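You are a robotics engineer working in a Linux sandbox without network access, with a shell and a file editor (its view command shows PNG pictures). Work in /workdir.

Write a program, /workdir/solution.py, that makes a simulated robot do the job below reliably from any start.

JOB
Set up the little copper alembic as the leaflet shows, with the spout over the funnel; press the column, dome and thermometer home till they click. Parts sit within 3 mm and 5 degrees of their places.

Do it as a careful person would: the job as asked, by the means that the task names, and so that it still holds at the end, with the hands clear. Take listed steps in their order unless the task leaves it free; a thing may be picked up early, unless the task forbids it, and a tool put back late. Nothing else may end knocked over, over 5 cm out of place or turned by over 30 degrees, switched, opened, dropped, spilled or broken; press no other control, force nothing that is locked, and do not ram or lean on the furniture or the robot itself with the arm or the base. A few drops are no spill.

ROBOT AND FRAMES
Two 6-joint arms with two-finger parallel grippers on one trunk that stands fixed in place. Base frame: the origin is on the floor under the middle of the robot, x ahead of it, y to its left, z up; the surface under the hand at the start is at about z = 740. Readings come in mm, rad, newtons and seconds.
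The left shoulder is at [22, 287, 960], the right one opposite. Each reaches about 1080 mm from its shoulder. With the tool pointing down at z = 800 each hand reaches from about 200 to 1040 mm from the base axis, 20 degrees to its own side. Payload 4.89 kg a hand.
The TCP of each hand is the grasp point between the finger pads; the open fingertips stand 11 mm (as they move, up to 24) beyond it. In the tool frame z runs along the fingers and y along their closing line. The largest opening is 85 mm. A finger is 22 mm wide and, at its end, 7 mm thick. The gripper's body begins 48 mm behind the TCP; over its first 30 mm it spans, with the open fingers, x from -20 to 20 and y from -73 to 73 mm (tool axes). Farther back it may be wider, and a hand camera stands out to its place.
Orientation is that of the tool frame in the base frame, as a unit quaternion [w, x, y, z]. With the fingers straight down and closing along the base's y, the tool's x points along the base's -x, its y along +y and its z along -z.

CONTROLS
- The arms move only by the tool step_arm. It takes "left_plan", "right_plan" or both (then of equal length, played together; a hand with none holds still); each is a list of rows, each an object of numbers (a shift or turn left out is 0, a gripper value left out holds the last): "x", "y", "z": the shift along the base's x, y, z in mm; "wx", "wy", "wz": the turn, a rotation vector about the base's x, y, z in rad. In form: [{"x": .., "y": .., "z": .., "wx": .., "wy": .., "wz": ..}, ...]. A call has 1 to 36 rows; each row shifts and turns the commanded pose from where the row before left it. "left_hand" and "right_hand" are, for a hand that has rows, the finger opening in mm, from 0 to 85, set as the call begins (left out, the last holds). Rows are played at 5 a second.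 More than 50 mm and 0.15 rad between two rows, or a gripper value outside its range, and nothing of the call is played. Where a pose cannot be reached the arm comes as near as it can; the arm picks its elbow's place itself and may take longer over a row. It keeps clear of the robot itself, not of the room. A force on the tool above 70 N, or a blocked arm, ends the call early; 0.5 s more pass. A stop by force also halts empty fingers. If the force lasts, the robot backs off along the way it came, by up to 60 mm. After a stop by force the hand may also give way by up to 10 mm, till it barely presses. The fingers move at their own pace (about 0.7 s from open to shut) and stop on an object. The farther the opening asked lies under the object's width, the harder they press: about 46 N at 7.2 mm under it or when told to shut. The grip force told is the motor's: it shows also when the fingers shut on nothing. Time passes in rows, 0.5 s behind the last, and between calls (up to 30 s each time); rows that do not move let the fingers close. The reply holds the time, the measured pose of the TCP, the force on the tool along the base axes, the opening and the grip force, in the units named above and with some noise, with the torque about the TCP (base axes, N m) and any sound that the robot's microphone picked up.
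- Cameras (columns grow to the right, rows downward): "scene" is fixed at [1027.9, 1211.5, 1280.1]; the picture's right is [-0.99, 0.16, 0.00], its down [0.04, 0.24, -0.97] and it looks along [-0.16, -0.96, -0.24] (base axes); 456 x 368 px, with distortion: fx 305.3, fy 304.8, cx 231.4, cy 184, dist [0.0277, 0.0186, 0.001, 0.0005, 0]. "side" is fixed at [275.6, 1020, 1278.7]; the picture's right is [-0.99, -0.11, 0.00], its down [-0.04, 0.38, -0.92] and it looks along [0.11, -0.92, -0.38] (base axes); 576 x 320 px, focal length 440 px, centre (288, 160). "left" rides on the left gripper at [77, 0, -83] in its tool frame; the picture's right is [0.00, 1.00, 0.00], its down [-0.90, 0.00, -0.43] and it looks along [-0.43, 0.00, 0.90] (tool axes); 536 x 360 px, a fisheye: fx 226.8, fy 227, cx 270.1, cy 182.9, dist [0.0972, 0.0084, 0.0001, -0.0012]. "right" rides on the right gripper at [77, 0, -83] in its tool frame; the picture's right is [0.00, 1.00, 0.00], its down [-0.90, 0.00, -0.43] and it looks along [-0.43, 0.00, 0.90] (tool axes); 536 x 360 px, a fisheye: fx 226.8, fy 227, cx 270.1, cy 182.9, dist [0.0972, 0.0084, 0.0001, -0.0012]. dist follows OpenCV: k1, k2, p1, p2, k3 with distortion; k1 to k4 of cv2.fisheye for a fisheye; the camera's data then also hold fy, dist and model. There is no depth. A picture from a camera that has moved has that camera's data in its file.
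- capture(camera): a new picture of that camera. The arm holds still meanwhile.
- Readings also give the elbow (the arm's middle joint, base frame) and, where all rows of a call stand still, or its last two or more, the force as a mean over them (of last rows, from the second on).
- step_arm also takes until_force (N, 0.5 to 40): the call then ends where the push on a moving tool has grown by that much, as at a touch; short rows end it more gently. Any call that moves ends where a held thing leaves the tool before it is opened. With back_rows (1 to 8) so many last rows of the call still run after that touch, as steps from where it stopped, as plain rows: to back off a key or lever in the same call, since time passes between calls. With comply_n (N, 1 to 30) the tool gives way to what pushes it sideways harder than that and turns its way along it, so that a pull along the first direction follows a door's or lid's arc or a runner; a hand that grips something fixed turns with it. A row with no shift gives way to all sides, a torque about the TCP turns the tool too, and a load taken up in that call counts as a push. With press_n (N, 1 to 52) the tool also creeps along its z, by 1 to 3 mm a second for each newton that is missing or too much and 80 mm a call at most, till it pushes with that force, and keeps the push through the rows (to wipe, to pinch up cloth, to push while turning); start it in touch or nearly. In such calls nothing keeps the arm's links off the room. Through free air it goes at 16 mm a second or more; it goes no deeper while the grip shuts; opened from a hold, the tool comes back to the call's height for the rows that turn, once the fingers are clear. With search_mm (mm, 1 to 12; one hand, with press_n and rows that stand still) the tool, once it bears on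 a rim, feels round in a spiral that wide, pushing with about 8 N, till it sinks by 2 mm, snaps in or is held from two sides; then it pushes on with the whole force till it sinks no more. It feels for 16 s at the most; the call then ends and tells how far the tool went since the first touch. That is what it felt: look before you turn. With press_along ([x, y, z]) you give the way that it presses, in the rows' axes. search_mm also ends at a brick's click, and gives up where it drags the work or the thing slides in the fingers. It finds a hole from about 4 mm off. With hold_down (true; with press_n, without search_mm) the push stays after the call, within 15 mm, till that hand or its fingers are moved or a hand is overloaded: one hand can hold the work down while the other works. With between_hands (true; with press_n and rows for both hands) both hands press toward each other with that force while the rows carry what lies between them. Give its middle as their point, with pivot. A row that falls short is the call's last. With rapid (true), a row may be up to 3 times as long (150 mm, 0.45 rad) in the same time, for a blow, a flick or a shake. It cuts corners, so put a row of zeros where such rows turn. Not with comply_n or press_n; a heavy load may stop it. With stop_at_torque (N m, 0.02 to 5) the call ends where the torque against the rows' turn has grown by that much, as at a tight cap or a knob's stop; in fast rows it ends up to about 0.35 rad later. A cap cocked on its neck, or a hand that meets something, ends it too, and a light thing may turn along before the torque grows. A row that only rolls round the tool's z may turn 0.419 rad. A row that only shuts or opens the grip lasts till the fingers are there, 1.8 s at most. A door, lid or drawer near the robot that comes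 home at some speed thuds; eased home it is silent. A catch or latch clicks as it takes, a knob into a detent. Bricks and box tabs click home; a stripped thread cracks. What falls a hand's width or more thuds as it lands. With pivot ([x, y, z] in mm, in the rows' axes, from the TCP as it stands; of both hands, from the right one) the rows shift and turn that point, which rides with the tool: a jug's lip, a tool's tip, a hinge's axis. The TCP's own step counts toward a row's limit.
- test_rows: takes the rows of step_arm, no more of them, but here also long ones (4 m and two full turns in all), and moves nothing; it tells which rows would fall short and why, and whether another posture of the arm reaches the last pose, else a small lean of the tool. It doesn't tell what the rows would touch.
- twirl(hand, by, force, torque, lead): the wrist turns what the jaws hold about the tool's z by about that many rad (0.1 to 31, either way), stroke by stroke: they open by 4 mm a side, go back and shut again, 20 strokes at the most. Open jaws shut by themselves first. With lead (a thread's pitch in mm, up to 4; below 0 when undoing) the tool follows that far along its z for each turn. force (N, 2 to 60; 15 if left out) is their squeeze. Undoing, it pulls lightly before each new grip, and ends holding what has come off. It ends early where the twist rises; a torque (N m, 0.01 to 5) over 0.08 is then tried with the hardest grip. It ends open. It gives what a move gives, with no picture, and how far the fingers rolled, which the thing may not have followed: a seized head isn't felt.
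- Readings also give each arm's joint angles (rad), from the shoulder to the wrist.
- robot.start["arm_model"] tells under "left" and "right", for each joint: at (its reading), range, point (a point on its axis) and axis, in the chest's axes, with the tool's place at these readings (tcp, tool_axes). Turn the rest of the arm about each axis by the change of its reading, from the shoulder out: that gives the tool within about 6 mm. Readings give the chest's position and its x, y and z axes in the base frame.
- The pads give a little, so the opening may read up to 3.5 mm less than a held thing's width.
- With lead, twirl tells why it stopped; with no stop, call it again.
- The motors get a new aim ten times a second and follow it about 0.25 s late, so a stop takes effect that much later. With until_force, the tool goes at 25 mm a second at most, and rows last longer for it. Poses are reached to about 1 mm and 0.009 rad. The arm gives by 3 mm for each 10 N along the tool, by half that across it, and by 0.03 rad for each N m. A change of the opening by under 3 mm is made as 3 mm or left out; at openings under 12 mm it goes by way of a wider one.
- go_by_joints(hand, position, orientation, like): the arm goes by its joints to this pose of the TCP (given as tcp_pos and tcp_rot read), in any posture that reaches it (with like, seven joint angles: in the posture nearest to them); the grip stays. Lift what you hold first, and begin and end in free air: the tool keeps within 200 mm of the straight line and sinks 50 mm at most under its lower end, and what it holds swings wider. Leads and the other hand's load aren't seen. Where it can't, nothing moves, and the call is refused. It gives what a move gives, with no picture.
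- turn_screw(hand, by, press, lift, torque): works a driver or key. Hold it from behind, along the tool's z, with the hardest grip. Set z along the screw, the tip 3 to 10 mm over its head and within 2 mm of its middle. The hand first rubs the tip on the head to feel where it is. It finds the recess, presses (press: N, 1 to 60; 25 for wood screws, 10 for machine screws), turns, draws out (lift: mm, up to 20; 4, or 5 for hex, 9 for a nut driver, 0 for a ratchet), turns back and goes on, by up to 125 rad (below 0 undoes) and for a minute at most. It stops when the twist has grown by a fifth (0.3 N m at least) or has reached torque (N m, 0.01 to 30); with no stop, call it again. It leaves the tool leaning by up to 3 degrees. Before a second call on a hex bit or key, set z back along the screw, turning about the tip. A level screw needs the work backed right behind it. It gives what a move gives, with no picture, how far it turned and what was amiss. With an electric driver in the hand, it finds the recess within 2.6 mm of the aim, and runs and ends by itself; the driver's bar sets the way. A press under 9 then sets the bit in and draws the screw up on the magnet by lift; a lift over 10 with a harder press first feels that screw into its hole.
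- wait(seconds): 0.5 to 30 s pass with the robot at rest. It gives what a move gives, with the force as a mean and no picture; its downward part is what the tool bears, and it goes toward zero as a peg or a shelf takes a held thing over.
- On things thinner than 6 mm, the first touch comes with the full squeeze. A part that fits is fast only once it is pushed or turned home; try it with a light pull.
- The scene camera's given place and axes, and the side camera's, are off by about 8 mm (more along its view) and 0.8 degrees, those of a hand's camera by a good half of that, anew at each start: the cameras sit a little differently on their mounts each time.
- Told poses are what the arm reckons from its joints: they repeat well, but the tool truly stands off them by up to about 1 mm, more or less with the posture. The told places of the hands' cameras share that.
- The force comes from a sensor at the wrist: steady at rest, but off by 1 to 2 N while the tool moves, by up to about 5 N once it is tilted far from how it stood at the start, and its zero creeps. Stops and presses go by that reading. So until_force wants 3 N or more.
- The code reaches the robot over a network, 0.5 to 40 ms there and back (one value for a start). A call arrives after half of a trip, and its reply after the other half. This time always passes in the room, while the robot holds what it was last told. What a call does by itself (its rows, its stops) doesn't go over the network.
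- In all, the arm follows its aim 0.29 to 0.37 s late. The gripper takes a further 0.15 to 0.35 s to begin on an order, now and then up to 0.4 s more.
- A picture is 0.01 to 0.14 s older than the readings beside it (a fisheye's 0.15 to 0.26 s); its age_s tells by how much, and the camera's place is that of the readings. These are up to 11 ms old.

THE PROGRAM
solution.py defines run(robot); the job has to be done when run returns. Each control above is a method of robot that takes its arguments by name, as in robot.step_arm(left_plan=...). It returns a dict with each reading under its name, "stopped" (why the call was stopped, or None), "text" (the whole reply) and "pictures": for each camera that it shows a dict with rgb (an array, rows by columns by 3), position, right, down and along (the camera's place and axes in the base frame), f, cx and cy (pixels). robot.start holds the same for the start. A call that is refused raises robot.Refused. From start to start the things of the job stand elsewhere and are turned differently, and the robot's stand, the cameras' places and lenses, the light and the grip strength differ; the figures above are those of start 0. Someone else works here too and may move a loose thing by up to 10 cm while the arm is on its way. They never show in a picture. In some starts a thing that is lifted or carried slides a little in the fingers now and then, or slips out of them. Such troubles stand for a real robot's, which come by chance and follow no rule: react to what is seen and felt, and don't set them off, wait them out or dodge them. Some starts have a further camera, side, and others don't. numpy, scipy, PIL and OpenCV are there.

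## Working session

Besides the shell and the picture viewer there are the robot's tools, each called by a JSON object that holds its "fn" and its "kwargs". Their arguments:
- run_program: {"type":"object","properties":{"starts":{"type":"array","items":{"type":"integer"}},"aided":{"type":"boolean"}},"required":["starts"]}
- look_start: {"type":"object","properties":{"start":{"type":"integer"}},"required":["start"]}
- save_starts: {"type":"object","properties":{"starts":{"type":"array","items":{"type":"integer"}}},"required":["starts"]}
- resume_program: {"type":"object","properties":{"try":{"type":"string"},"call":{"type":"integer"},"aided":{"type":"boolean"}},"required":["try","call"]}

Start 0 reads:
clock: 0.0
left_tcp_pos: [542.1, 143.3, 1031.8]
left_tcp_rot: [0.001, -0.001, 1.0, 0.0]
left_wrist_force: [0.0, 0.0, 0.0]
left_wrist_torque: [0.0, 0.0, 0.0]
left_finger_gap: 85.1
left_gripper_force: 0.0
left_joint angles: [0.278, 0.147, 0.0, 1.7, 1.848, 1.571, 0.279]
left_elbow: [118.0, 395.9, 1380.1]
right_tcp_pos: [567.4, -349.9, 1073.2]
right_tcp_rot: [0.0, 0.0, 1.0, 0.0]
right_wrist_force: [0.0, 0.0, 0.0]
right_wrist_torque: [0.0, 0.0, 0.0]
right_finger_gap: 85.1
right_gripper_force: 0.1
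right_joint angles: [-0.127, 0.019, 0.0, 1.73, 1.751, 1.571, -0.129]
right_elbow: [68.9, -413.8, 1385.0]
chest position: [0.2, 0.0, 960.2]
chest axes: [[1.0, 0.0004, 0.0], [-0.0004, 1.0, 0.0], [0.0, 0.0, 1.0]]
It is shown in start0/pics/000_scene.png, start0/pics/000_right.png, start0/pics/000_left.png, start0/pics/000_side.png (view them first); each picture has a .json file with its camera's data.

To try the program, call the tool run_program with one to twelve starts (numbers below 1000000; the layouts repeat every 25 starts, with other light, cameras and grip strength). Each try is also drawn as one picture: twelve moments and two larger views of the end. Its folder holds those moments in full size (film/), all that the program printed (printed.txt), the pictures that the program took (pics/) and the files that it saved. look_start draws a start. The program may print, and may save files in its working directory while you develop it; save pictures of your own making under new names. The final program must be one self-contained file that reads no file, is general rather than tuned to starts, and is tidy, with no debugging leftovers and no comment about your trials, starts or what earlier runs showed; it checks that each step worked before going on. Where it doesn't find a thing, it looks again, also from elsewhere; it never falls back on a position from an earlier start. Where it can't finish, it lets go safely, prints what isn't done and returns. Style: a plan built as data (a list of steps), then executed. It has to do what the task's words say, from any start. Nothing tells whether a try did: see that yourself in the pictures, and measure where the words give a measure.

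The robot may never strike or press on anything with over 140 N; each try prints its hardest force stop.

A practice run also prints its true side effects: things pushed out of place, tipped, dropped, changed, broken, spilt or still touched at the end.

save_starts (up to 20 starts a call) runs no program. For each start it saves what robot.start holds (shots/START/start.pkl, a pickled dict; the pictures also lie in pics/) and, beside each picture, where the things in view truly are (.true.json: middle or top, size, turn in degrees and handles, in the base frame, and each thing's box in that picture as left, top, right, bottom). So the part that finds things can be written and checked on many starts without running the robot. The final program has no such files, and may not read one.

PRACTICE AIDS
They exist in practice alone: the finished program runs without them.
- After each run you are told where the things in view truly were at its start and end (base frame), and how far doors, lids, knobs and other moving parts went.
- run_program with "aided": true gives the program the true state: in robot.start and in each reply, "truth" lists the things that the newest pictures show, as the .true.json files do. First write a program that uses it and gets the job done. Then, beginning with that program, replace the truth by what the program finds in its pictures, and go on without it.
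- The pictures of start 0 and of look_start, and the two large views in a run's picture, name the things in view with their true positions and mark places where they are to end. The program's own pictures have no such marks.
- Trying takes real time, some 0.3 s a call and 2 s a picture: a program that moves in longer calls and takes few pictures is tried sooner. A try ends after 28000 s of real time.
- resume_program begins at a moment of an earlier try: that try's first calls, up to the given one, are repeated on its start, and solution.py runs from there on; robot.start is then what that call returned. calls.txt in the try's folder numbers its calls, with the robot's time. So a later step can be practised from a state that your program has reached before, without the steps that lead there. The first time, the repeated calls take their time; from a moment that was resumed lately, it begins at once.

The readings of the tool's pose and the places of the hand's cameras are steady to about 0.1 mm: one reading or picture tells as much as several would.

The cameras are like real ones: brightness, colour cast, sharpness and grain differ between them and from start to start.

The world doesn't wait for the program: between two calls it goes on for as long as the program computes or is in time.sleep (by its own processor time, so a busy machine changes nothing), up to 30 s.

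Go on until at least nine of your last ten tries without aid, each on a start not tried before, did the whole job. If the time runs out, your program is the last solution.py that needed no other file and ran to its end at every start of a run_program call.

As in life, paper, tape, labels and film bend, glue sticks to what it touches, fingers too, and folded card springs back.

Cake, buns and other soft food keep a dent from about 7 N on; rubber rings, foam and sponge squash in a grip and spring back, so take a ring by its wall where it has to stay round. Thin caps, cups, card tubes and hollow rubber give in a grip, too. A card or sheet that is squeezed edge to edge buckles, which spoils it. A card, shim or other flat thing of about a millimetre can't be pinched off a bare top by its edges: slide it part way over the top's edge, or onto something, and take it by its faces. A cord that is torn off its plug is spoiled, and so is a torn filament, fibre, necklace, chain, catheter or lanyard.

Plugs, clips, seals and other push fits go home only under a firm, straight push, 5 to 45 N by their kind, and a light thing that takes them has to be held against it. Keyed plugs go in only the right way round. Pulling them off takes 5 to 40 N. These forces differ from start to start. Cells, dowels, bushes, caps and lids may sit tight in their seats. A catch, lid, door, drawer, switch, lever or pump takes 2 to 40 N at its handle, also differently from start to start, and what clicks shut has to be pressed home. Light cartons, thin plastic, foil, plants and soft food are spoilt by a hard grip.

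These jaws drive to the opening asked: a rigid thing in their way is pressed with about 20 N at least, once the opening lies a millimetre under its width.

```bash
cd /workdir; ls -laR . | head -50; cat start0/pics/*.json; nproc; free -g; python3 -V; python3 -c "import cv2, scipy, numpy; print(cv2.__version__, scipy.__version__, numpy.__version__)"; pip list 2>/dev/null
```

```text
.:
total 16
drwxr-xr-x  4 agent agent 4096 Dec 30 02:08 .
drwxr-xr-x 22 root  root  4096 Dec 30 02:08 ..
drwxr-xr-x  2 agent agent 4096 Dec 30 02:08 pics
drwxr-xr-x  3 agent agent 4096 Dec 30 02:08 start0

./pics:
total 8
drwxr-xr-x 2 agent agent 4096 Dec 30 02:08 .
drwxr-xr-x 4 agent agent 4096 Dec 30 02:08 ..

./start0:
total 12
drwxr-xr-x 3 agent agent 4096 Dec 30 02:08 .
drwxr-xr-x 4 agent agent 4096 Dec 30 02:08 ..
drwxr-xr-x 2 agent agent 4096 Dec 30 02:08 pics

./start0/pics:
total 1320
drwxr-xr-x 2 agent agent   4096 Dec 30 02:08 .
drwxr-xr-x 3 agent agent   4096 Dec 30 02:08 ..
-rw-r--r-- 1 agent agent    268 Jan  1  1970 000_left.json
-rw-r--r-- 1 agent agent 319906 Jan  1  1970 000_left.png
-rw-r--r-- 1 agent agent    268 Jan  1  1970 000_right.json
-rw-r--r-- 1 agent agent 341862 Jan  1  1970 000_right.png
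-rw-r--r-- 1 agent agent    272 Jan  1  1970 000_scene.json
-rw-r--r-- 1 agent agent 309429 Jan  1  1970 000_scene.png
-rw-r--r-- 1 agent agent    198 Jan  1  1970 000_side.json
-rw-r--r-- 1 agent agent 344274 Jan  1  1970 000_side.png
{"position": [465.5, 144.3, 1113.2], "right": [-0.002, 1.0, 0.0001], "down": [0.9017, 0.0018, 0.4323], "along": [0.4323, 0.0009, -0.9017], "f": 226.8, "cx": 270.1, "cy": 182.9, "fy": 227.0, "dist": [0.0972, 0.0084, 0.0001, -0.0012], "model": "fisheye", "age_s": 0.239}{"position": [489.6, -349.9, 1156.7], "right": [-0.0015, 1.0, 0.0012], "down": [0.9018, 0.0008, 0.432], "along": [0.432, 0.0017, -0.9018], "f": 226.8, "cx": 270.1, "cy": 182.9, "fy": 227.0, "dist": [0.0972, 0.0084, 0.0001, -0.0012], "model": "fisheye", "age_s": 0.218}{"position": [1027.9, 1211.5, 1280.1], "right": [-0.9864, 0.1641, 0.0], "down": [0.04, 0.2405, -0.9698], "along": [-0.1591, -0.9567, -0.2438], "f": 305.3, "cx": 231.4, "cy": 184.0, "fy": 304.8, "dist": [0.0277, 0.0186, 0.001, 0.0005, 0], "model": "radial", "age_s": 0.044}{"position": [275.6, 1020.0, 1278.7], "right": [-0.9934, -0.1143, 0.0], "down": [-0.0435, 0.3786, -0.9245], "along": [0.1057, -0.9185, -0.3811], "f": 439.6, "cx": 288.0, "cy": 160.0, "age_s": 0.016}2
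               total        used        free      shared  buff/cache   available
Mem:               3           0           3           0           0           3
Swap:              0           0           0
Python 3.13.15
4.12.0 1.16.1 2.3.5
```

View /workdir/start0/pics/000_scene.png

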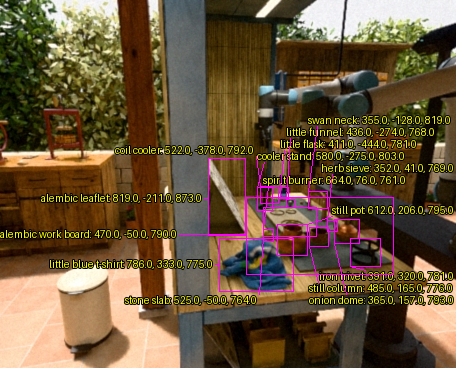

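View /workdir/start0/pics/000_right.png

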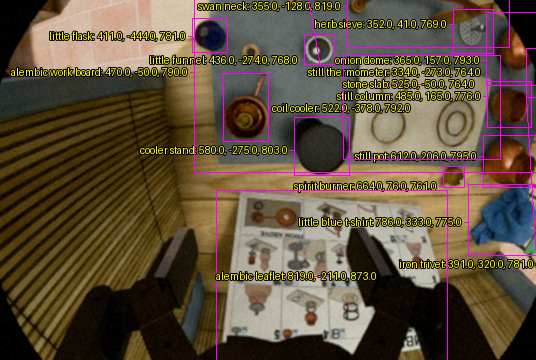

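View /workdir/start0/pics/000_left.png

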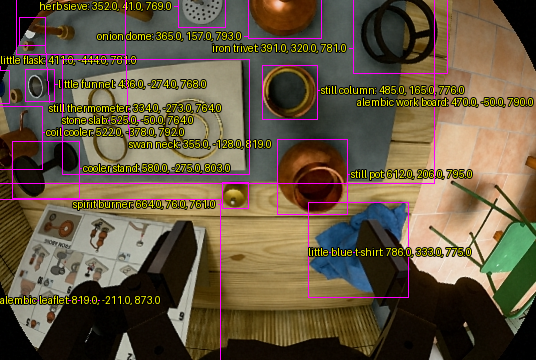

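View /workdir/start0/pics/000_side.png

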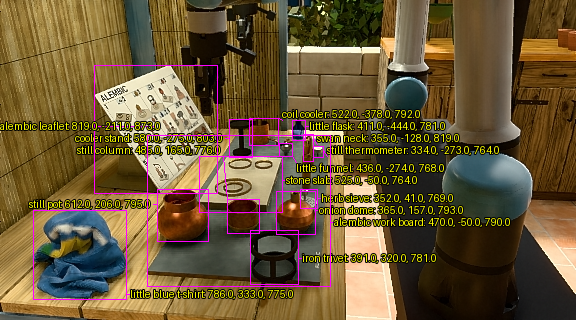

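{"fn": "save_starts", "kwargs": {"starts": [0,1,2,3,4,5,6,7,8,9,10,11,12,13,14,15,16,17,18,19]}}

```text
shots/0: start.pkl, pics/000_scene.true.json, pics/000_right.true.json, pics/000_left.true.json, pics/000_side.true.json
shots/1: start.pkl, pics/000_scene.true.json, pics/000_right.true.json, pics/000_left.true.json, pics/000_side.true.json
shots/2: start.pkl, pics/000_scene.true.json, pics/000_right.true.json, pics/000_left.true.json, pics/000_side.true.json
shots/3: start.pkl, pics/000_scene.true.json, pics/000_right.true.json, pics/000_left.true.json, pics/000_side.true.json
shots/4: start.pkl, pics/000_scene.true.json, pics/000_right.true.json, pics/000_left.true.json, pics/000_side.true.json
shots/5: start.pkl, pics/000_scene.true.json, pics/000_right.true.json, pics/000_left.true.json, pics/000_side.true.json
shots/6: start.pkl, pics/000_scene.true.json, pics/000_right.true.json, pics/000_left.true.json, pics/000_side.true.json
shots/7: start.pkl, pics/000_scene.true.json, pics/000_right.true.json, pics/000_left.true.json, pics/000_side.true.json
shots/8: start.pkl, pics/000_scene.true.json, pics/000_right.true.json, pics/000_left.true.json, pics/000_side.true.json
shots/9: start.pkl, pics/000_scene.true.json, pics/000_right.true.json, pics/000_left.true.json, pics/000_side.true.json
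shots/10: start.pkl, pics/000_scene.true.json, pics/000_right.true.json, pics/000_left.true.json, pics/000_side.true.json
shots/11: start.pkl, pics/000_scene.true.json, pics/000_right.true.json, pics/000_left.true.json, pics/000_side.true.json
shots/12: start.pkl, pics/000_scene.true.json, pics/000_right.true.json, pics/000_left.true.json, pics/000_side.true.json
shots/13: start.pkl, pics/000_scene.true.json, pics/000_right.true.json, pics/000_left.true.json, pics/000_side.true.json
shots/14: start.pkl, pics/000_scene.true.json, pics/000_right.true.json, pics/000_left.true.json, pics/000_side.true.json
shots/15: start.pkl, pics/000_scene.true.json, pics/000_right.true.json, pics/000_left.true.json, pics/000_side.true.json
shots/16: start.pkl, pics/000_scene.true.json, pics/000_right.true.json, pics/000_left.true.json, pics/000_side.true.json
shots/17: start.pkl, pics/000_scene.true.json, pics/000_right.true.json, pics/000_left.true.json, pics/000_side.true.json
shots/18: start.pkl, pics/000_scene.true.json, pics/000_right.true.json, pics/000_left.true.json, pics/000_side.true.json
shots/19: start.pkl, pics/000_scene.true.json, pics/000_right.true.json, pics/000_left.true.json, pics/000_side.true.json
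```

```bash
cd /workdir; ls -R shots/0; for c in scene left; do cat shots/0/pics/000_$c.true.json; echo; done; python3 -c "
import pickle
s=pickle.load(open('shots/0/start.pkl','rb'))
for k,v in s.items():
    if k=='pictures':
        for c,p in v.items(): print(c,{a:(b.shape if hasattr(b,'shape') and a=='rgb' else b) for a,b in p.items()})
    else: print(k,':',v)
"
```

```text
shots/0:
pics
start.pkl

shots/0/pics:
000_left.json
000_left.png
000_left.true.json
000_right.json
000_right.png
000_right.true.json
000_scene.json
000_scene.png
000_scene.true.json
000_side.json
000_side.png
000_side.true.json
{"time_s": 0.0, "things": [{"name": "spirit burner", "centre": [664.0, 76.0, 761.0], "size": [44.0, 44.0, 42.0], "yaw": 149.0, "tilt": 0, "foot_top_z": [740.0, 782.0], "box": [263, 229, 273, 241]}, {"name": "iron trivet", "centre": [391.0, 320.0, 781.0], "size": [92.0, 92.0, 62.0], "yaw": 126.0, "tilt": 0, "foot_top_z": [750.0, 812.0], "box": [350, 238, 380, 266]}, {"name": "still pot", "centre": [612.0, 206.0, 795.0], "size": [112.0, 112.0, 90.0], "yaw": -87.0, "tilt": 0, "foot_top_z": [750.0, 840.0], "box": [277, 224, 307, 255]}, {"name": "herb sieve", "centre": [352.0, 41.0, 769.0], "size": [62.0, 62.0, 38.0], "yaw": 8.0, "tilt": 0, "foot_top_z": [750.0, 788.0], "box": [327, 220, 337, 231]}, {"name": "cooler stand", "centre": [580.0, -275.0, 803.0], "size": [74.0, 74.0, 106.0], "yaw": -90.0, "tilt": 0, "foot_top_z": [750.0, 856.0], "box": [257, 187, 272, 210]}, {"name": "coil cooler", "centre": [522.0, -378.0, 792.0], "size": [66.0, 107.0, 85.0], "yaw": -112.0, "tilt": 0, "foot_top_z": [750.0, 835.0], "box": [260, 186, 278, 203]}, {"name": "little flask", "centre": [411.0, -444.0, 781.0], "size": [44.0, 44.0, 62.0], "yaw": -123.0, "tilt": 0, "foot_top_z": [750.0, 812.0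], "box": [280, 187, 288, 198]}, {"name": "little funnel", "centre": [436.0, -274.0, 768.0], "size": [41.0, 41.0, 36.0], "yaw": 117.0, "tilt": 0, "foot_top_z": [750.0, 786.0], "box": [286, 199, 294, 207]}, {"name": "swan neck", "centre": [355.0, -128.0, 819.0], "size": [174.0, 17.0, 135.0], "yaw": -90.0, "tilt": 0, "foot_top_z": [752.0, 887.0], "box": [308, 191, 327, 208]}, {"name": "still column", "centre": [485.0, 165.0, 776.0], "size": [74.0, 74.0, 52.0], "yaw": -90.0, "tilt": 0, "foot_top_z": [750.0, 802.0], "box": [309, 227, 328, 246]}, {"name": "onion dome", "centre": [365.0, 157.0, 793.0], "size": [90.0, 86.0, 87.0], "yaw": -90.0, "tilt": 0, "foot_top_z": [750.0, 837.0], "box": [334, 219, 359, 243]}, {"name": "still thermometer", "centre": [334.0, -273.0, 764.0], "size": [32.0, 32.0, 29.0], "yaw": -46.0, "tilt": 0, "foot_top_z": [750.0, 779.0]}, {"name": "stone slab", "centre": [525.0, -50.0, 764.0], "size": [300.0, 170.0, 29.0], "yaw": -90.0, "tilt": 0, "foot_top_z": [750.0, 779.0], "box": [263, 207, 316, 236]}, {"name": "alembic work board", "centre": [470.0, -50.0, 790.0], "size": [800.0, 340.0, 101.0], "yaw": -90.0, "tilt": 0, "foot_top_z": [740.0, 841.0], "box": [246, 197, 393, 274]}, {"name": "alembic leaflet", "centre": [819.0, -211.0, 873.0], "size": [420.0, 193.0, 265.0], "yaw": -96.0, "tilt": 0, "foot_top_z": [740.0, 1005.0], "box": [208, 158, 245, 235]}, {"name": "little blue t-shirt", "centre": [786.0, 333.0, 775.0], "corners": [[688.0, 411.0, 745.0], [771.0, 232.0, 745.0], [903.0, 318.0, 742.0], [782.0, 433.0, 743.0]], "top_z": 858.0, "own_corners": [[711.0, 335.0, 742.0], [777.0, 340.0, 741.0], [839.0, 242.0, 741.0], [728.0, 416.0, 741.0]], "lies_open": 0.21, "neck": [876.0, 310.0, 742.0], "box": [219, 238, 293, 291]}]}
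{"time_s": 0.0, "things": [{"name": "spirit burner", "centre": [664.0, 76.0, 761.0], "size": [44.0, 44.0, 42.0], "yaw": 149.0, "tilt": 0, "foot_top_z": [740.0, 782.0], "box": [222, 182, 248, 208]}, {"name": "iron trivet", "centre": [391.0, 320.0, 781.0], "size": [92.0, 92.0, 62.0], "yaw": 126.0, "tilt": 0, "foot_top_z": [750.0, 812.0], "box": [353, -16, 447, 73]}, {"name": "still pot", "centre": [612.0, 206.0, 795.0], "size": [112.0, 112.0, 90.0], "yaw": -87.0, "tilt": 0, "foot_top_z": [750.0, 840.0], "box": [277, 139, 347, 214]}, {"name": "herb sieve", "centre": [352.0, 41.0, 769.0], "size": [62.0, 62.0, 38.0], "yaw": 8.0, "tilt": 0, "foot_top_z": [750.0, 788.0], "box": [178, -19, 225, 27]}, {"name": "cooler stand", "centre": [580.0, -275.0, 803.0], "size": [74.0, 74.0, 106.0], "yaw": -90.0, "tilt": 0, "foot_top_z": [750.0, 856.0], "box": [12, 141, 79, 198]}, {"name": "coil cooler", "centre": [522.0, -378.0, 792.0], "size": [66.0, 107.0, 85.0], "yaw": -112.0, "tilt": 0, "foot_top_z": [750.0, 835.0], "box": [-9, 106, 42, 169]}, {"name": "little flask", "centre": [411.0, -444.0, 781.0], "size": [44.0, 44.0, 62.0], "yaw": -123.0, "tilt": 0, "foot_top_z": [750.0, 812.0], "box": [-16, 70, 9, 103]}, {"name": "little funnel", "centre": [436.0, -274.0, 768.0], "size": [41.0, 41.0, 36.0], "yaw": 117.0, "tilt": 0, "foot_top_z": [750.0, 786.0], "box": [25, 69, 54, 101]}, {"name": "swan neck", "centre": [355.0, -128.0, 819.0], "size": [174.0, 17.0, 135.0], "yaw": -90.0, "tilt": 0, "foot_top_z": [752.0, 887.0], "box": [16, -31, 125, 54]}, {"name": "still column", "centre": [485.0, 165.0, 776.0], "size": [74.0, 74.0, 52.0], "yaw": -90.0, "tilt": 0, "foot_top_z": [750.0, 802.0], "box": [262, 65, 317, 119]}, {"name": "onion dome", "centre": [365.0, 157.0, 793.0], "size": [90.0, 86.0, 87.0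], "yaw": -90.0, "tilt": 0, "foot_top_z": [750.0, 837.0], "box": [248, -31, 321, 38]}, {"name": "still thermometer", "centre": [334.0, -273.0, 764.0], "size": [32.0, 32.0, 29.0], "yaw": -46.0, "tilt": 0, "foot_top_z": [750.0, 779.0], "box": [19, 17, 45, 45]}, {"name": "stone slab", "centre": [525.0, -50.0, 764.0], "size": [300.0, 170.0, 29.0], "yaw": -90.0, "tilt": 0, "foot_top_z": [750.0, 779.0], "box": [62, 59, 249, 174]}, {"name": "alembic work board", "centre": [470.0, -50.0, 790.0], "size": [800.0, 340.0, 101.0], "yaw": -90.0, "tilt": 0, "foot_top_z": [740.0, 841.0], "box": [-22, -18, 434, 183]}, {"name": "alembic leaflet", "centre": [819.0, -211.0, 873.0], "size": [420.0, 193.0, 265.0], "yaw": -96.0, "tilt": 0, "foot_top_z": [740.0, 1005.0], "box": [-22, 199, 220, 396]}, {"name": "little blue t-shirt", "centre": [786.0, 333.0, 775.0], "corners": [[688.0, 411.0, 745.0], [771.0, 232.0, 745.0], [903.0, 318.0, 742.0], [782.0, 433.0, 743.0]], "top_z": 858.0, "own_corners": [[711.0, 335.0, 742.0], [777.0, 340.0, 741.0], [839.0, 242.0, 741.0], [728.0, 416.0, 741.0]], "lies_open": 0.21, "neck": [876.0, 310.0, 742.0], "box": [308, 202, 408, 297]}]}
stopped : None
text : clock: 0.0
left_tcp_pos: [542.1, 143.3, 1031.8]
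left_tcp_rot: [0.001, -0.001, 1.0, 0.0]
left_wrist_force: [0.0, 0.0, 0.0]
left_wrist_torque: [0.0, 0.0, 0.0]
left_finger_gap: 85.1
left_gripper_force: 0.0
left_joint angles: [0.278, 0.147, 0.0, 1.7, 1.848, 1.571, 0.279]
left_elbow: [118.0, 395.9, 1380.1]
right_tcp_pos: [567.4, -349.9, 1073.2]
right_tcp_rot: [0.0, 0.0, 1.0, 0.0]
right_wrist_force: [0.0, 0.0, 0.0]
right_wrist_torque: [0.0, 0.0, 0.0]
right_finger_gap: 85.1
right_gripper_force: 0.1
right_joint angles: [-0.127, 0.019, 0.0, 1.73, 1.751, 1.571, -0.129]
right_elbow: [68.9, -413.8, 1385.0]
chest position: [0.2, 0.0, 960.2]
chest axes: [[1.0, 0.0004, 0.0], [-0.0004, 1.0, 0.0], [0.0, 0.0, 1.0]]
clock : 0.0
left_tcp_pos : [542.1, 143.3, 1031.8]
left_tcp_rot : [0.001, -0.001, 1.0, 0.0]
left_wrist_force : [0.0, 0.0, 0.0]
left_wrist_torque : [0.0, 0.0, 0.0]
left_finger_gap : 85.1
left_gripper_force : 0.0
left_joint angles : [0.278, 0.147, 0.0, 1.7, 1.848, 1.571, 0.279]
left_elbow : [118.0, 395.9, 1380.1]
right_tcp_pos : [567.4, -349.9, 1073.2]
right_tcp_rot : [0.0, 0.0, 1.0, 0.0]
right_wrist_force : [0.0, 0.0, 0.0]
right_wrist_torque : [0.0, 0.0, 0.0]
right_finger_gap : 85.1
right_gripper_force : 0.1
right_joint angles : [-0.127, 0.019, 0.0, 1.73, 1.751, 1.571, -0.129]
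right_elbow : [68.9, -413.8, 1385.0]
chest position : [0.2, 0.0, 960.2]
chest axes : [[1.0, 0.0004, 0.0], [-0.0004, 1.0, 0.0], [0.0, 0.0, 1.0]]
scene {'position': array([1027.9, 1211.5, 1280.1]), 'right': array([-0.9864,  0.1641,  0.    ]), 'down': array([ 0.04  ,  0.2405, -0.9698]), 'along': array([-0.1591, -0.9567, -0.2438]), 'f': 305.3, 'cx': 231.4, 'cy': 184.0, 'fy': 304.8, 'dist': array([0.0277, 0.0186, 0.001 , 0.0005, 0.    ]), 'model': 'radial', 'age_s': 0.044, 'rgb': (368, 456, 3)}
right {'position': array([ 489.6, -349.9, 1156.7]), 'right': array([-0.0015,  1.    ,  0.0012]), 'down': array([9.018e-01, 8.000e-04, 4.320e-01]), 'along': array([ 0.432 ,  0.0017, -0.9018]), 'f': 226.8, 'cx': 270.1, 'cy': 182.9, 'fy': 227.0, 'dist': array([ 0.0972,  0.0084,  0.0001, -0.0012]), 'model': 'fisheye', 'age_s': 0.218, 'rgb': (360, 536, 3)}
left {'position': array([ 465.5,  144.3, 1113.2]), 'right': array([-2.e-03,  1.e+00,  1.e-04]), 'down': array([0.9017, 0.0018, 0.4323]), 'along': array([ 4.323e-01,  9.000e-04, -9.017e-01]), 'f': 226.8, 'cx': 270.1, 'cy': 182.9, 'fy': 227.0, 'dist': array([ 0.0972,  0.0084,  0.0001, -0.0012]), 'model': 'fisheye', 'age_s': 0.239, 'rgb': (360, 536, 3)}
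side {'position': array([ 275.6, 1020. , 1278.7]), 'right': array([-0.9934, -0.1143,  0.    ]), 'down': array([-0.0435,  0.3786, -0.9245]), 'along': array([ 0.1057, -0.9185, -0.3811]), 'f': 439.6, 'cx': 288.0, 'cy': 160.0, 'age_s': 0.016, 'rgb': (320, 576, 3)}
arm_model : {'left': {'at': [0.27786, 0.14696, 0.0, 1.6996, 1.84778, 1.57062, 0.27873], 'range': [[-2.96706, 2.96706], [-1.65806, 1.95477], [0.0, 0.0], [0.03491, 2.86234], [-1.15192, 4.76475], [-2.96706, 2.96706], [-3.05433, 3.05433]], 'point': [[60.0, 420.0, 0.0], [22.2, 287.3, 0.0], [22.2, 287.3, 0.0], [117.9, 396.2, 420.4], [480.7, 292.7, 313.7], [445.8, 170.6, 313.7], [542.1, 143.1, 213.8]], 'axis': [[0.0, 0.0, -1.0], [0.2743, 0.9617, 0.0], [0.0, 0.0, 0.0], [0.2743, 0.9617, 0.0], [-0.2743, -0.9617, 0.0], [0.9617, -0.2743, 0.0012], [-0.001, 0.0006, 1.0]], 'slides': [False, False, False, False, False, False, False], 'tcp': [542.2, 143.1, 71.7], 'tool_axes': [[-1.0, -0.0008, -0.001], [-0.0008, 1.0, -0.0006], [0.001, -0.0006, -1.0]]}, 'right': {'at': [-0.12811, 0.01885, 0.0, 1.73049, 1.75004, 1.57045, -0.12846], 'range': [[-2.96706, 2.96706], [-1.65806, 1.95477], [0.0, 0.0], [0.03491, 2.86234], [-1.15192, 4.76475], [-2.96706, 2.96706], [-3.05433, 3.05433]], 'point': [[60.0, -420.0, 0.0], [77.6, -283.1, 0.0], [77.6, -283.1, 0.0], [68.9, -414.1, 424.9], [451.5, -463.3, 355.3], [467.7, -337.4, 355.3], [567.0, -350.1, 255.4]], 'axis': [[0.0, 0.0, 1.0], [0.1277, 0.9918, 0.0], [0.0, 0.0, 0.0], [0.1277, 0.9918, 0.0], [-0.1277, -0.9918, 0.0], [-0.9918, 0.1277, -0.0007], [0.0008, 0.0003, -1.0]], 'slides': [False, False, False, False, False, False, False], 'tcp': [567.1, -350.1, 113.3], 'tool_axes': [[-1.0, -0.0004, -0.0008], [-0.0004, 1.0, 0.0003], [0.0008, 0.0003, -1.0]]}}
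```

{"fn": "save_starts", "kwargs": {"starts": [20,21,22,23,24,25,26,27,28,29]}}

```text
shots/20: start.pkl, pics/000_scene.true.json, pics/000_right.true.json, pics/000_left.true.json, pics/000_side.true.json
shots/21: start.pkl, pics/000_scene.true.json, pics/000_right.true.json, pics/000_left.true.json, pics/000_side.true.json
shots/22: start.pkl, pics/000_scene.true.json, pics/000_right.true.json, pics/000_left.true.json, pics/000_side.true.json
shots/23: start.pkl, pics/000_scene.true.json, pics/000_right.true.json, pics/000_left.true.json, pics/000_side.true.json
shots/24: start.pkl, pics/000_scene.true.json, pics/000_right.true.json, pics/000_left.true.json, pics/000_side.true.json
shots/25: start.pkl, pics/000_scene.true.json, pics/000_right.true.json, pics/000_left.true.json, pics/000_side.true.json
shots/26: start.pkl, pics/000_scene.true.json, pics/000_right.true.json, pics/000_left.true.json, pics/000_side.true.json
shots/27: start.pkl, pics/000_scene.true.json, pics/000_right.true.json, pics/000_left.true.json, pics/000_side.true.json
shots/28: start.pkl, pics/000_scene.true.json, pics/000_right.true.json, pics/000_left.true.json, pics/000_side.true.json
shots/29: start.pkl, pics/000_scene.true.json, pics/000_right.true.json, pics/000_left.true.json, pics/000_side.true.json
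```

```bash
cd /workdir; mkdir -p tmp; cat > tools.py <<'E'
import pickle, json, glob, numpy as np, cv2
def load(n): return pickle.load(open(f'/workdir/shots/{n}/start.pkl','rb'))
def truth(n):
    d={}
    for f in glob.glob(f'/workdir/shots/{n}/pics/*.true.json'):
        for t in json.load(open(f))['things']: d[t['name']]=t
    return d
def up(im,k): return cv2.resize(im,None,fx=k,fy=k,interpolation=cv2.INTER_CUBIC)
def save(name,rgb): cv2.imwrite('/workdir/tmp/'+name+'.png',np.ascontiguousarray(rgb[...,::-1]) if rgb.ndim==3 else rgb)
def sheet(ims,cols):
    h=max(i.shape[0] for i in ims); w=max(i.shape[1] for i in ims)
    rows=(len(ims)+cols-1)//cols
    o=np.zeros((rows*h,cols*w,3),np.uint8)
    for k,i in enumerate(ims):
        if i.ndim==2: i=np.dstack([i]*3)
        o[k//cols*h:k//cols*h+i.shape[0],k%cols*w:k%cols*w+i.shape[1]]=i
    return o
E
python3 -c "
from tools import *
for n in range(30):
    t=truth(n); s=load(n)
    print('---',n,list(s['pictures']), s['left_tcp_pos'], s['right_tcp_pos'], s['chest position'])
    if n<6 or n==25:
      for k,v in t.items(): print('   ',k,v['centre'],v.get('size'),v.get('yaw'),v.get('tilt'),v.get('foot_top_z'),{a:b for a,b in v.items() if a not in('name','centre','size','yaw','tilt','foot_top_z','box','corners','own_corners')})
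s=load(0)
save('a',up(s['pictures']['side']['rgb'],2.5))
save('b',sheet([up(s['pictures'][c]['rgb'],2) for c in('right','left')],1))
"
```

```text
--- 0 ['scene', 'right', 'left', 'side'] [542.1, 143.3, 1031.8] [567.4, -349.9, 1073.2] [0.2, 0.0, 960.2]
    spirit burner [664.0, 76.0, 761.0] [44.0, 44.0, 42.0] 149.0 0 [740.0, 782.0] {}
    iron trivet [391.0, 320.0, 781.0] [92.0, 92.0, 62.0] 126.0 0 [750.0, 812.0] {}
    still pot [612.0, 206.0, 795.0] [112.0, 112.0, 90.0] -87.0 0 [750.0, 840.0] {}
    herb sieve [352.0, 41.0, 769.0] [62.0, 62.0, 38.0] 8.0 0 [750.0, 788.0] {}
    cooler stand [580.0, -275.0, 803.0] [74.0, 74.0, 106.0] -90.0 0 [750.0, 856.0] {}
    coil cooler [522.0, -378.0, 792.0] [66.0, 107.0, 85.0] -112.0 0 [750.0, 835.0] {}
    little flask [411.0, -444.0, 781.0] [44.0, 44.0, 62.0] -123.0 0 [750.0, 812.0] {}
    little funnel [436.0, -274.0, 768.0] [41.0, 41.0, 36.0] 117.0 0 [750.0, 786.0] {}
    swan neck [355.0, -128.0, 819.0] [174.0, 17.0, 135.0] -90.0 0 [752.0, 887.0] {}
    still column [485.0, 165.0, 776.0] [74.0, 74.0, 52.0] -90.0 0 [750.0, 802.0] {}
    onion dome [365.0, 157.0, 793.0] [90.0, 86.0, 87.0] -90.0 0 [750.0, 837.0] {}
    still thermometer [334.0, -273.0, 764.0] [32.0, 32.0, 29.0] -46.0 0 [750.0, 779.0] {}
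    stone slab [525.0, -50.0, 764.0] [300.0, 170.0, 29.0] -90.0 0 [750.0, 779.0] {}
    alembic work board [470.0, -50.0, 790.0] [800.0, 340.0, 101.0] -90.0 0 [740.0, 841.0] {}
    alembic leaflet [819.0, -211.0, 873.0] [420.0, 193.0, 265.0] -96.0 0 [740.0, 1005.0] {}
    little blue t-shirt [786.0, 333.0, 775.0] None None None None {'top_z': 858.0, 'lies_open': 0.21, 'neck': [876.0, 310.0, 742.0]}
--- 1 ['scene', 'right', 'left', 'side'] [610.3, 302.4, 1015.8] [596.7, -100.3, 1006.0] [0.1, 0.2, 959.9]
    spirit burner [675.0, 282.0, 771.0] [44.0, 44.0, 42.0] 113.0 0 [750.0, 792.0] {}
    iron trivet [447.0, 428.0, 781.0] [92.0, 92.0, 62.0] 163.0 0 [750.0, 812.0] {}
    still pot [622.0, 404.0, 795.0] [112.0, 112.0, 90.0] -178.0 0 [750.0, 840.0] {}
    herb sieve [418.0, 148.0, 769.0] [62.0, 62.0, 38.0] 22.0 0 [750.0, 788.0] {}
    cooler stand [655.0, -219.0, 803.0] [74.0, 74.0, 106.0] -176.0 0 [750.0, 856.0] {}
    coil cooler [647.0, -369.0, 786.0] [66.0, 107.0, 85.0] -141.0 4 [740.0, 832.0] {}
    little flask [539.0, -327.0, 781.0] [44.0, 44.0, 62.0] -79.0 0 [750.0, 812.0] {}
    little funnel [467.0, -154.0, 768.0] [41.0, 41.0, 36.0] -93.0 0 [750.0, 786.0] {}
    swan neck [455.0, -28.0, 819.0] [174.0, 17.0, 135.0] -90.0 0 [752.0, 887.0] {}
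    still column [585.0, 265.0, 776.0] [74.0, 74.0, 52.0] -90.0 0 [750.0, 802.0] {}
    onion dome [472.0, 307.0, 793.0] [90.0, 86.0, 87.0] -93.0 0 [750.0, 837.0] {}
    still thermometer [405.0, -227.0, 764.0] [32.0, 32.0, 29.0] -153.0 0 [750.0, 779.0] {}
    stone slab [625.0, 50.0, 764.0] [300.0, 170.0, 29.0] -90.0 0 [750.0, 779.0] {}
    alembic work board [570.0, 50.0, 790.0] [800.0, 340.0, 101.0] -90.0 0 [740.0, 841.0] {}
    alembic leaflet [931.0, -188.0, 873.0] [420.0, 193.0, 265.0] -86.0 0 [740.0, 1005.0] {}
    little blue t-shirt [886.0, 433.0, 775.0] None None None None {'top_z': 858.0, 'lies_open': 0.21, 'neck': [976.0, 410.0, 742.0]}
--- 2 ['scene', 'right', 'left', 'side'] [594.2, 358.5, 1076.8] [542.3, -141.9, 1082.2] [-0.0, 0.0, 960.0]
    spirit burner [577.0, 202.0, 771.0] [44.0, 44.0, 42.0] -11.0 0 [750.0, 792.0] {}
    iron trivet [331.0, 429.0, 777.0] [92.0, 92.0, 62.0] 126.0 8 [737.0, 817.0] {}
    still pot [515.0, 388.0, 795.0] [112.0, 112.0, 90.0] -60.0 0 [750.0, 840.0] {}
    herb sieve [312.0, 85.0, 769.0] [62.0, 62.0, 38.0] -124.0 0 [750.0, 788.0] {}
    cooler stand [526.0, -271.0, 803.0] [74.0, 74.0, 106.0] -123.0 0 [750.0, 856.0] {}
    coil cooler [556.0, -380.0, 792.0] [66.0, 107.0, 85.0] 88.0 0 [750.0, 835.0] {}
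    little flask [412.0, -255.0, 781.0] [44.0, 44.0, 62.0] -105.0 0 [750.0, 812.0] {}
    little funnel [388.0, -380.0, 768.0] [41.0, 41.0, 36.0] -138.0 0 [750.0, 786.0] {}
    swan neck [305.0, -78.0, 819.0] [174.0, 17.0, 135.0] -90.0 0 [752.0, 887.0] {}
    still column [444.0, 244.0, 776.0] [74.0, 74.0, 52.0] -103.0 0 [750.0, 802.0] {}
    onion dome [315.0, 207.0, 793.0] [90.0, 86.0, 87.0] -90.0 0 [750.0, 837.0] {}
    still thermometer [284.0, -362.0, 764.0] [32.0, 32.0, 29.0] 26.0 0 [750.0, 779.0] {}
    little blue t-shirt [736.0, 383.0, 775.0] None None None None {'top_z': 858.0, 'lies_open': 0.21, 'neck': [826.0, 360.0, 742.0]}
    alembic leaflet [767.0, -191.0, 873.0] [420.0, 193.0, 265.0] -77.0 0 [740.0, 1005.0] {}
    stone slab [475.0, 0.0, 764.0] [300.0, 170.0, 29.0] -90.0 0 [750.0, 779.0] {}
    alembic work board [420.0, 0.0, 790.0] [800.0, 340.0, 101.0] -90.0 0 [740.0, 841.0] {}
--- 3 ['scene', 'right', 'left', 'side'] [563.0, 366.1, 1035.0] [549.1, -112.4, 1013.9] [0.1, 0.1, 959.9]
    spirit burner [676.0, 235.0, 761.0] [44.0, 44.0, 42.0] -16.0 0 [740.0, 782.0] {}
    iron trivet [413.0, 385.0, 781.0] [92.0, 92.0, 62.0] -18.0 0 [750.0, 812.0] {}
    still pot [552.0, 402.0, 795.0] [112.0, 112.0, 90.0] 14.0 0 [750.0, 840.0] {}
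    herb sieve [355.0, 160.0, 769.0] [62.0, 62.0, 38.0] -90.0 0 [750.0, 788.0] {}
    cooler stand [538.0, -206.0, 803.0] [74.0, 74.0, 106.0] -173.0 0 [750.0, 856.0] {}
    coil cooler [588.0, -325.0, 792.0] [66.0, 107.0, 85.0] -161.0 0 [750.0, 835.0] {}
    little flask [466.0, -337.0, 781.0] [44.0, 44.0, 62.0] 132.0 0 [750.0, 812.0] {}
    little funnel [304.0, -143.0, 768.0] [41.0, 41.0, 36.0] -177.0 0 [750.0, 786.0] {}
    swan neck [355.0, -28.0, 819.0] [174.0, 17.0, 135.0] -90.0 0 [752.0, 887.0] {}
    still column [485.0, 265.0, 776.0] [74.0, 74.0, 52.0] -90.0 0 [750.0, 802.0] {}
    onion dome [365.0, 257.0, 793.0] [90.0, 86.0, 87.0] -90.0 0 [750.0, 837.0] {}
    still thermometer [353.0, -312.0, 764.0] [32.0, 32.0, 29.0] 122.0 0 [750.0, 779.0] {}
    stone slab [525.0, 50.0, 764.0] [300.0, 170.0, 29.0] -90.0 0 [750.0, 779.0] {}
    alembic leaflet [788.0, -199.0, 873.0] [420.0, 193.0, 265.0] -84.0 0 [740.0, 1005.0] {}
    alembic work board [470.0, 50.0, 790.0] [800.0, 340.0, 101.0] -90.0 0 [740.0, 841.0] {}
    little blue t-shirt [786.0, 433.0, 775.0] None None None None {'top_z': 858.0, 'lies_open': 0.21, 'neck': [876.0, 410.0, 742.0]}
--- 4 ['scene', 'right', 'left', 'side'] [520.5, 346.3, 1074.6] [573.1, -155.1, 1036.1] [0.1, 0.0, 960.0]
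    spirit burner [663.0, 195.0, 761.0] [44.0, 44.0, 42.0] 179.0 0 [740.0, 782.0] {}
    iron trivet [368.0, 423.0, 781.0] [92.0, 92.0, 62.0] -147.0 0 [750.0, 812.0] {}
    still pot [572.0, 404.0, 795.0] [112.0, 112.0, 90.0] -164.0 0 [750.0, 840.0] {}
    herb sieve [355.0, 108.0, 769.0] [62.0, 62.0, 38.0] -99.0 0 [750.0, 788.0] {}
    cooler stand [570.0, -179.0, 803.0] [74.0, 74.0, 106.0] -135.0 0 [750.0, 856.0] {}
    coil cooler [576.0, -336.0, 792.0] [66.0, 107.0, 85.0] -74.0 0 [750.0, 835.0] {}
    little flask [322.0, -316.0, 781.0] [44.0, 44.0, 62.0] -179.0 0 [750.0, 812.0] {}
    little funnel [413.0, -157.0, 768.0] [41.0, 41.0, 36.0] 178.0 0 [750.0, 786.0] {}
    swan neck [355.0, -28.0, 819.0] [174.0, 17.0, 135.0] -90.0 0 [752.0, 887.0] {}
    still column [452.0, 299.0, 776.0] [74.0, 74.0, 52.0] -90.0 0 [750.0, 802.0] {}
    onion dome [323.0, 277.0, 793.0] [90.0, 86.0, 87.0] 133.0 0 [750.0, 837.0] {}
    still thermometer [304.0, -239.0, 764.0] [32.0, 32.0, 29.0] 41.0 0 [750.0, 779.0] {}
    alembic leaflet [809.0, -220.0, 873.0] [420.0, 193.0, 265.0] -84.0 0 [740.0, 1005.0] {}
    stone slab [525.0, 50.0, 764.0] [300.0, 170.0, 29.0] -90.0 0 [750.0, 779.0] {}
    alembic work board [470.0, 50.0, 790.0] [800.0, 340.0, 101.0] -90.0 0 [740.0, 841.0] {}
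    little blue t-shirt [786.0, 433.0, 775.0] None None None None {'top_z': 858.0, 'lies_open': 0.21, 'neck': [876.0, 410.0, 742.0]}
--- 5 ['scene', 'right', 'left', 'side'] [609.4, 400.2, 1013.8] [530.8, -181.2, 1065.5] [0.1, -0.1, 960.0]
    spirit burner [531.0, 235.0, 771.0] [44.0, 44.0, 42.0] -100.0 0 [750.0, 792.0] {}
    iron trivet [274.0, 392.0, 779.0] [92.0, 92.0, 62.0] -109.0 11 [736.0, 821.0] {}
    still pot [498.0, 428.0, 791.0] [112.0, 112.0, 90.0] -179.0 10 [737.0, 845.0] {}
    herb sieve [296.0, 73.0, 769.0] [62.0, 62.0, 38.0] -120.0 0 [750.0, 788.0] {}
    cooler stand [642.0, 42.0, 793.0] [74.0, 74.0, 106.0] -137.0 0 [740.0, 846.0] {}
    coil cooler [541.0, -328.0, 792.0] [66.0, 107.0, 85.0] -63.0 0 [750.0, 835.0] {}
    little flask [317.0, -231.0, 781.0] [44.0, 44.0, 62.0] -18.0 0 [750.0, 812.0] {}
    little funnel [371.0, -416.0, 753.0] [41.0, 41.0, 36.0] -16.0 58 [721.0, 784.0] {}
    swan neck [305.0, -78.0, 819.0] [174.0, 17.0, 135.0] -90.0 0 [752.0, 887.0] {}
    still column [435.0, 215.0, 776.0] [74.0, 74.0, 52.0] -90.0 0 [750.0, 802.0] {}
    onion dome [315.0, 207.0, 793.0] [90.0, 86.0, 87.0] -90.0 0 [750.0, 837.0] {}
    still thermometer [242.0, -323.0, 754.0] [32.0, 32.0, 29.0] -81.0 0 [740.0, 769.0] {}
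    little blue t-shirt [736.0, 383.0, 775.0] None None None None {'top_z': 858.0, 'lies_open': 0.21, 'neck': [826.0, 360.0, 742.0]}
    alembic leaflet [731.0, -242.0, 873.0] [420.0, 193.0, 265.0] -92.0 0 [740.0, 1005.0] {}
    stone slab [475.0, 0.0, 764.0] [300.0, 170.0, 29.0] -90.0 0 [750.0, 779.0] {}
    alembic work board [420.0, 0.0, 790.0] [800.0, 340.0, 101.0] -90.0 0 [740.0, 841.0] {}
--- 6 ['scene', 'right', 'left', 'side'] [532.9, 173.0, 1079.0] [570.9, -319.1, 1031.0] [0.2, -0.0, 959.8]
--- 7 ['scene', 'right', 'left', 'side'] [539.4, 395.4, 1039.0] [553.9, -85.9, 1094.2] [0.0, 0.1, 960.0]
--- 8 ['scene', 'right', 'left', 'side'] [708.9, 306.2, 1000.8] [595.3, -343.5, 1056.9] [0.1, 0.1, 960.1]
--- 9 ['scene', 'right', 'left', 'side'] [606.0, 364.9, 1021.7] [582.2, -161.2, 1048.0] [0.1, -0.0, 959.9]
--- 10 ['scene', 'right', 'left', 'side'] [579.4, 394.1, 1002.8] [538.3, -155.2, 1004.4] [0.1, -0.2, 959.9]
--- 11 ['scene', 'right', 'left', 'side'] [529.3, 184.6, 1051.0] [571.2, -242.8, 1046.1] [0.0, -0.0, 960.2]
--- 12 ['scene', 'right', 'left', 'side'] [525.5, 195.8, 1088.2] [609.4, -208.0, 1015.7] [0.1, -0.0, 960.0]
--- 13 ['scene', 'right', 'left', 'side'] [617.0, 235.6, 1045.7] [548.1, -246.4, 1069.8] [0.0, 0.0, 959.9]
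--- 14 ['scene', 'right', 'left', 'side'] [593.4, 236.9, 1051.4] [557.5, -239.4, 1027.6] [-0.1, -0.0, 960.1]
--- 15 ['scene', 'right', 'left', 'side'] [467.3, 372.3, 1013.6] [661.4, -197.2, 1036.1] [-0.1, 0.0, 960.1]
--- 16 ['scene', 'right', 'left', 'side'] [590.0, 237.2, 1040.1] [573.8, -171.4, 1041.5] [0.1, 0.1, 959.9]
--- 17 ['scene', 'right', 'left', 'side'] [648.7, 381.7, 1064.2] [547.4, -119.7, 1062.7] [0.0, 0.0, 960.1]
--- 18 ['scene', 'right', 'left', 'side'] [625.9, 430.4, 1056.0] [597.2, -139.4, 1085.0] [-0.1, 0.1, 959.9]
--- 19 ['scene', 'right', 'left', 'side'] [511.5, 229.3, 1025.4] [671.5, -268.7, 1010.3] [-0.1, 0.2, 959.9]
--- 20 ['scene', 'right', 'left', 'side'] [546.4, 347.0, 1069.2] [531.2, -178.8, 1020.2] [-0.0, 0.1, 960.1]
--- 21 ['scene', 'right', 'left', 'side'] [537.2, 262.2, 1014.8] [528.8, -186.5, 1058.0] [-0.0, -0.1, 959.9]
--- 22 ['scene', 'right', 'left', 'side'] [537.5, 387.5, 1095.5] [641.5, -82.8, 992.5] [0.1, 0.2, 960.2]
--- 23 ['scene', 'right', 'left', 'side'] [518.6, 494.7, 1000.2] [552.0, -98.0, 1033.0] [-0.0, -0.0, 960.0]
--- 24 ['scene', 'right', 'left', 'side'] [624.0, 355.0, 1013.7] [537.7, -158.4, 1084.3] [-0.1, 0.1, 960.1]
--- 25 ['scene', 'right', 'left', 'side'] [629.1, 194.2, 1057.4] [532.9, -260.9, 1023.9] [-0.1, -0.0, 960.2]
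    spirit burner [664.0, 76.0, 761.0] [44.0, 44.0, 42.0] 149.0 0 [740.0, 782.0] {}
    iron trivet [391.0, 320.0, 781.0] [92.0, 92.0, 62.0] 126.0 0 [750.0, 812.0] {}
    still pot [612.0, 206.0, 795.0] [112.0, 112.0, 90.0] -87.0 0 [750.0, 840.0] {}
    herb sieve [352.0, 41.0, 769.0] [62.0, 62.0, 38.0] 8.0 0 [750.0, 788.0] {}
    cooler stand [580.0, -275.0, 803.0] [74.0, 74.0, 106.0] -90.0 0 [750.0, 856.0] {}
    coil cooler [522.0, -378.0, 792.0] [66.0, 107.0, 85.0] -112.0 0 [750.0, 835.0] {}
    little flask [411.0, -444.0, 781.0] [44.0, 44.0, 62.0] -123.0 0 [750.0, 812.0] {}
    little funnel [436.0, -274.0, 768.0] [41.0, 41.0, 36.0] 117.0 0 [750.0, 786.0] {}
    swan neck [355.0, -128.0, 819.0] [174.0, 17.0, 135.0] -90.0 0 [752.0, 887.0] {}
    still column [485.0, 165.0, 776.0] [74.0, 74.0, 52.0] -90.0 0 [750.0, 802.0] {}
    onion dome [365.0, 157.0, 793.0] [90.0, 86.0, 87.0] -90.0 0 [750.0, 837.0] {}
    still thermometer [334.0, -273.0, 764.0] [32.0, 32.0, 29.0] -46.0 0 [750.0, 779.0] {}
    stone slab [525.0, -50.0, 764.0] [300.0, 170.0, 29.0] -90.0 0 [750.0, 779.0] {}
    alembic leaflet [819.0, -212.0, 873.0] [420.0, 193.0, 265.0] -96.0 0 [740.0, 1005.0] {}
    little blue t-shirt [786.0, 333.0, 775.0] None None None None {'top_z': 858.0, 'lies_open': 0.21, 'neck': [876.0, 310.0, 742.0]}
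    alembic work board [470.0, -50.0, 790.0] [800.0, 340.0, 101.0] -90.0 0 [740.0, 841.0] {}
--- 26 ['scene', 'right', 'left', 'side'] [548.4, 304.0, 1072.1] [614.1, -130.0, 1082.8] [-0.1, -0.0, 960.0]
--- 27 ['scene', 'right', 'left', 'side'] [664.8, 302.1, 1093.9] [551.0, -102.3, 1096.0] [0.0, 0.1, 959.9]
--- 28 ['scene', 'right', 'left', 'side'] [691.9, 345.1, 1066.6] [659.7, -110.4, 1003.0] [-0.0, -0.0, 960.1]
--- 29 ['scene', 'right', 'left', 'side'] [545.4, 334.0, 1022.9] [631.5, -152.5, 1006.2] [-0.1, 0.2, 960.2]
```

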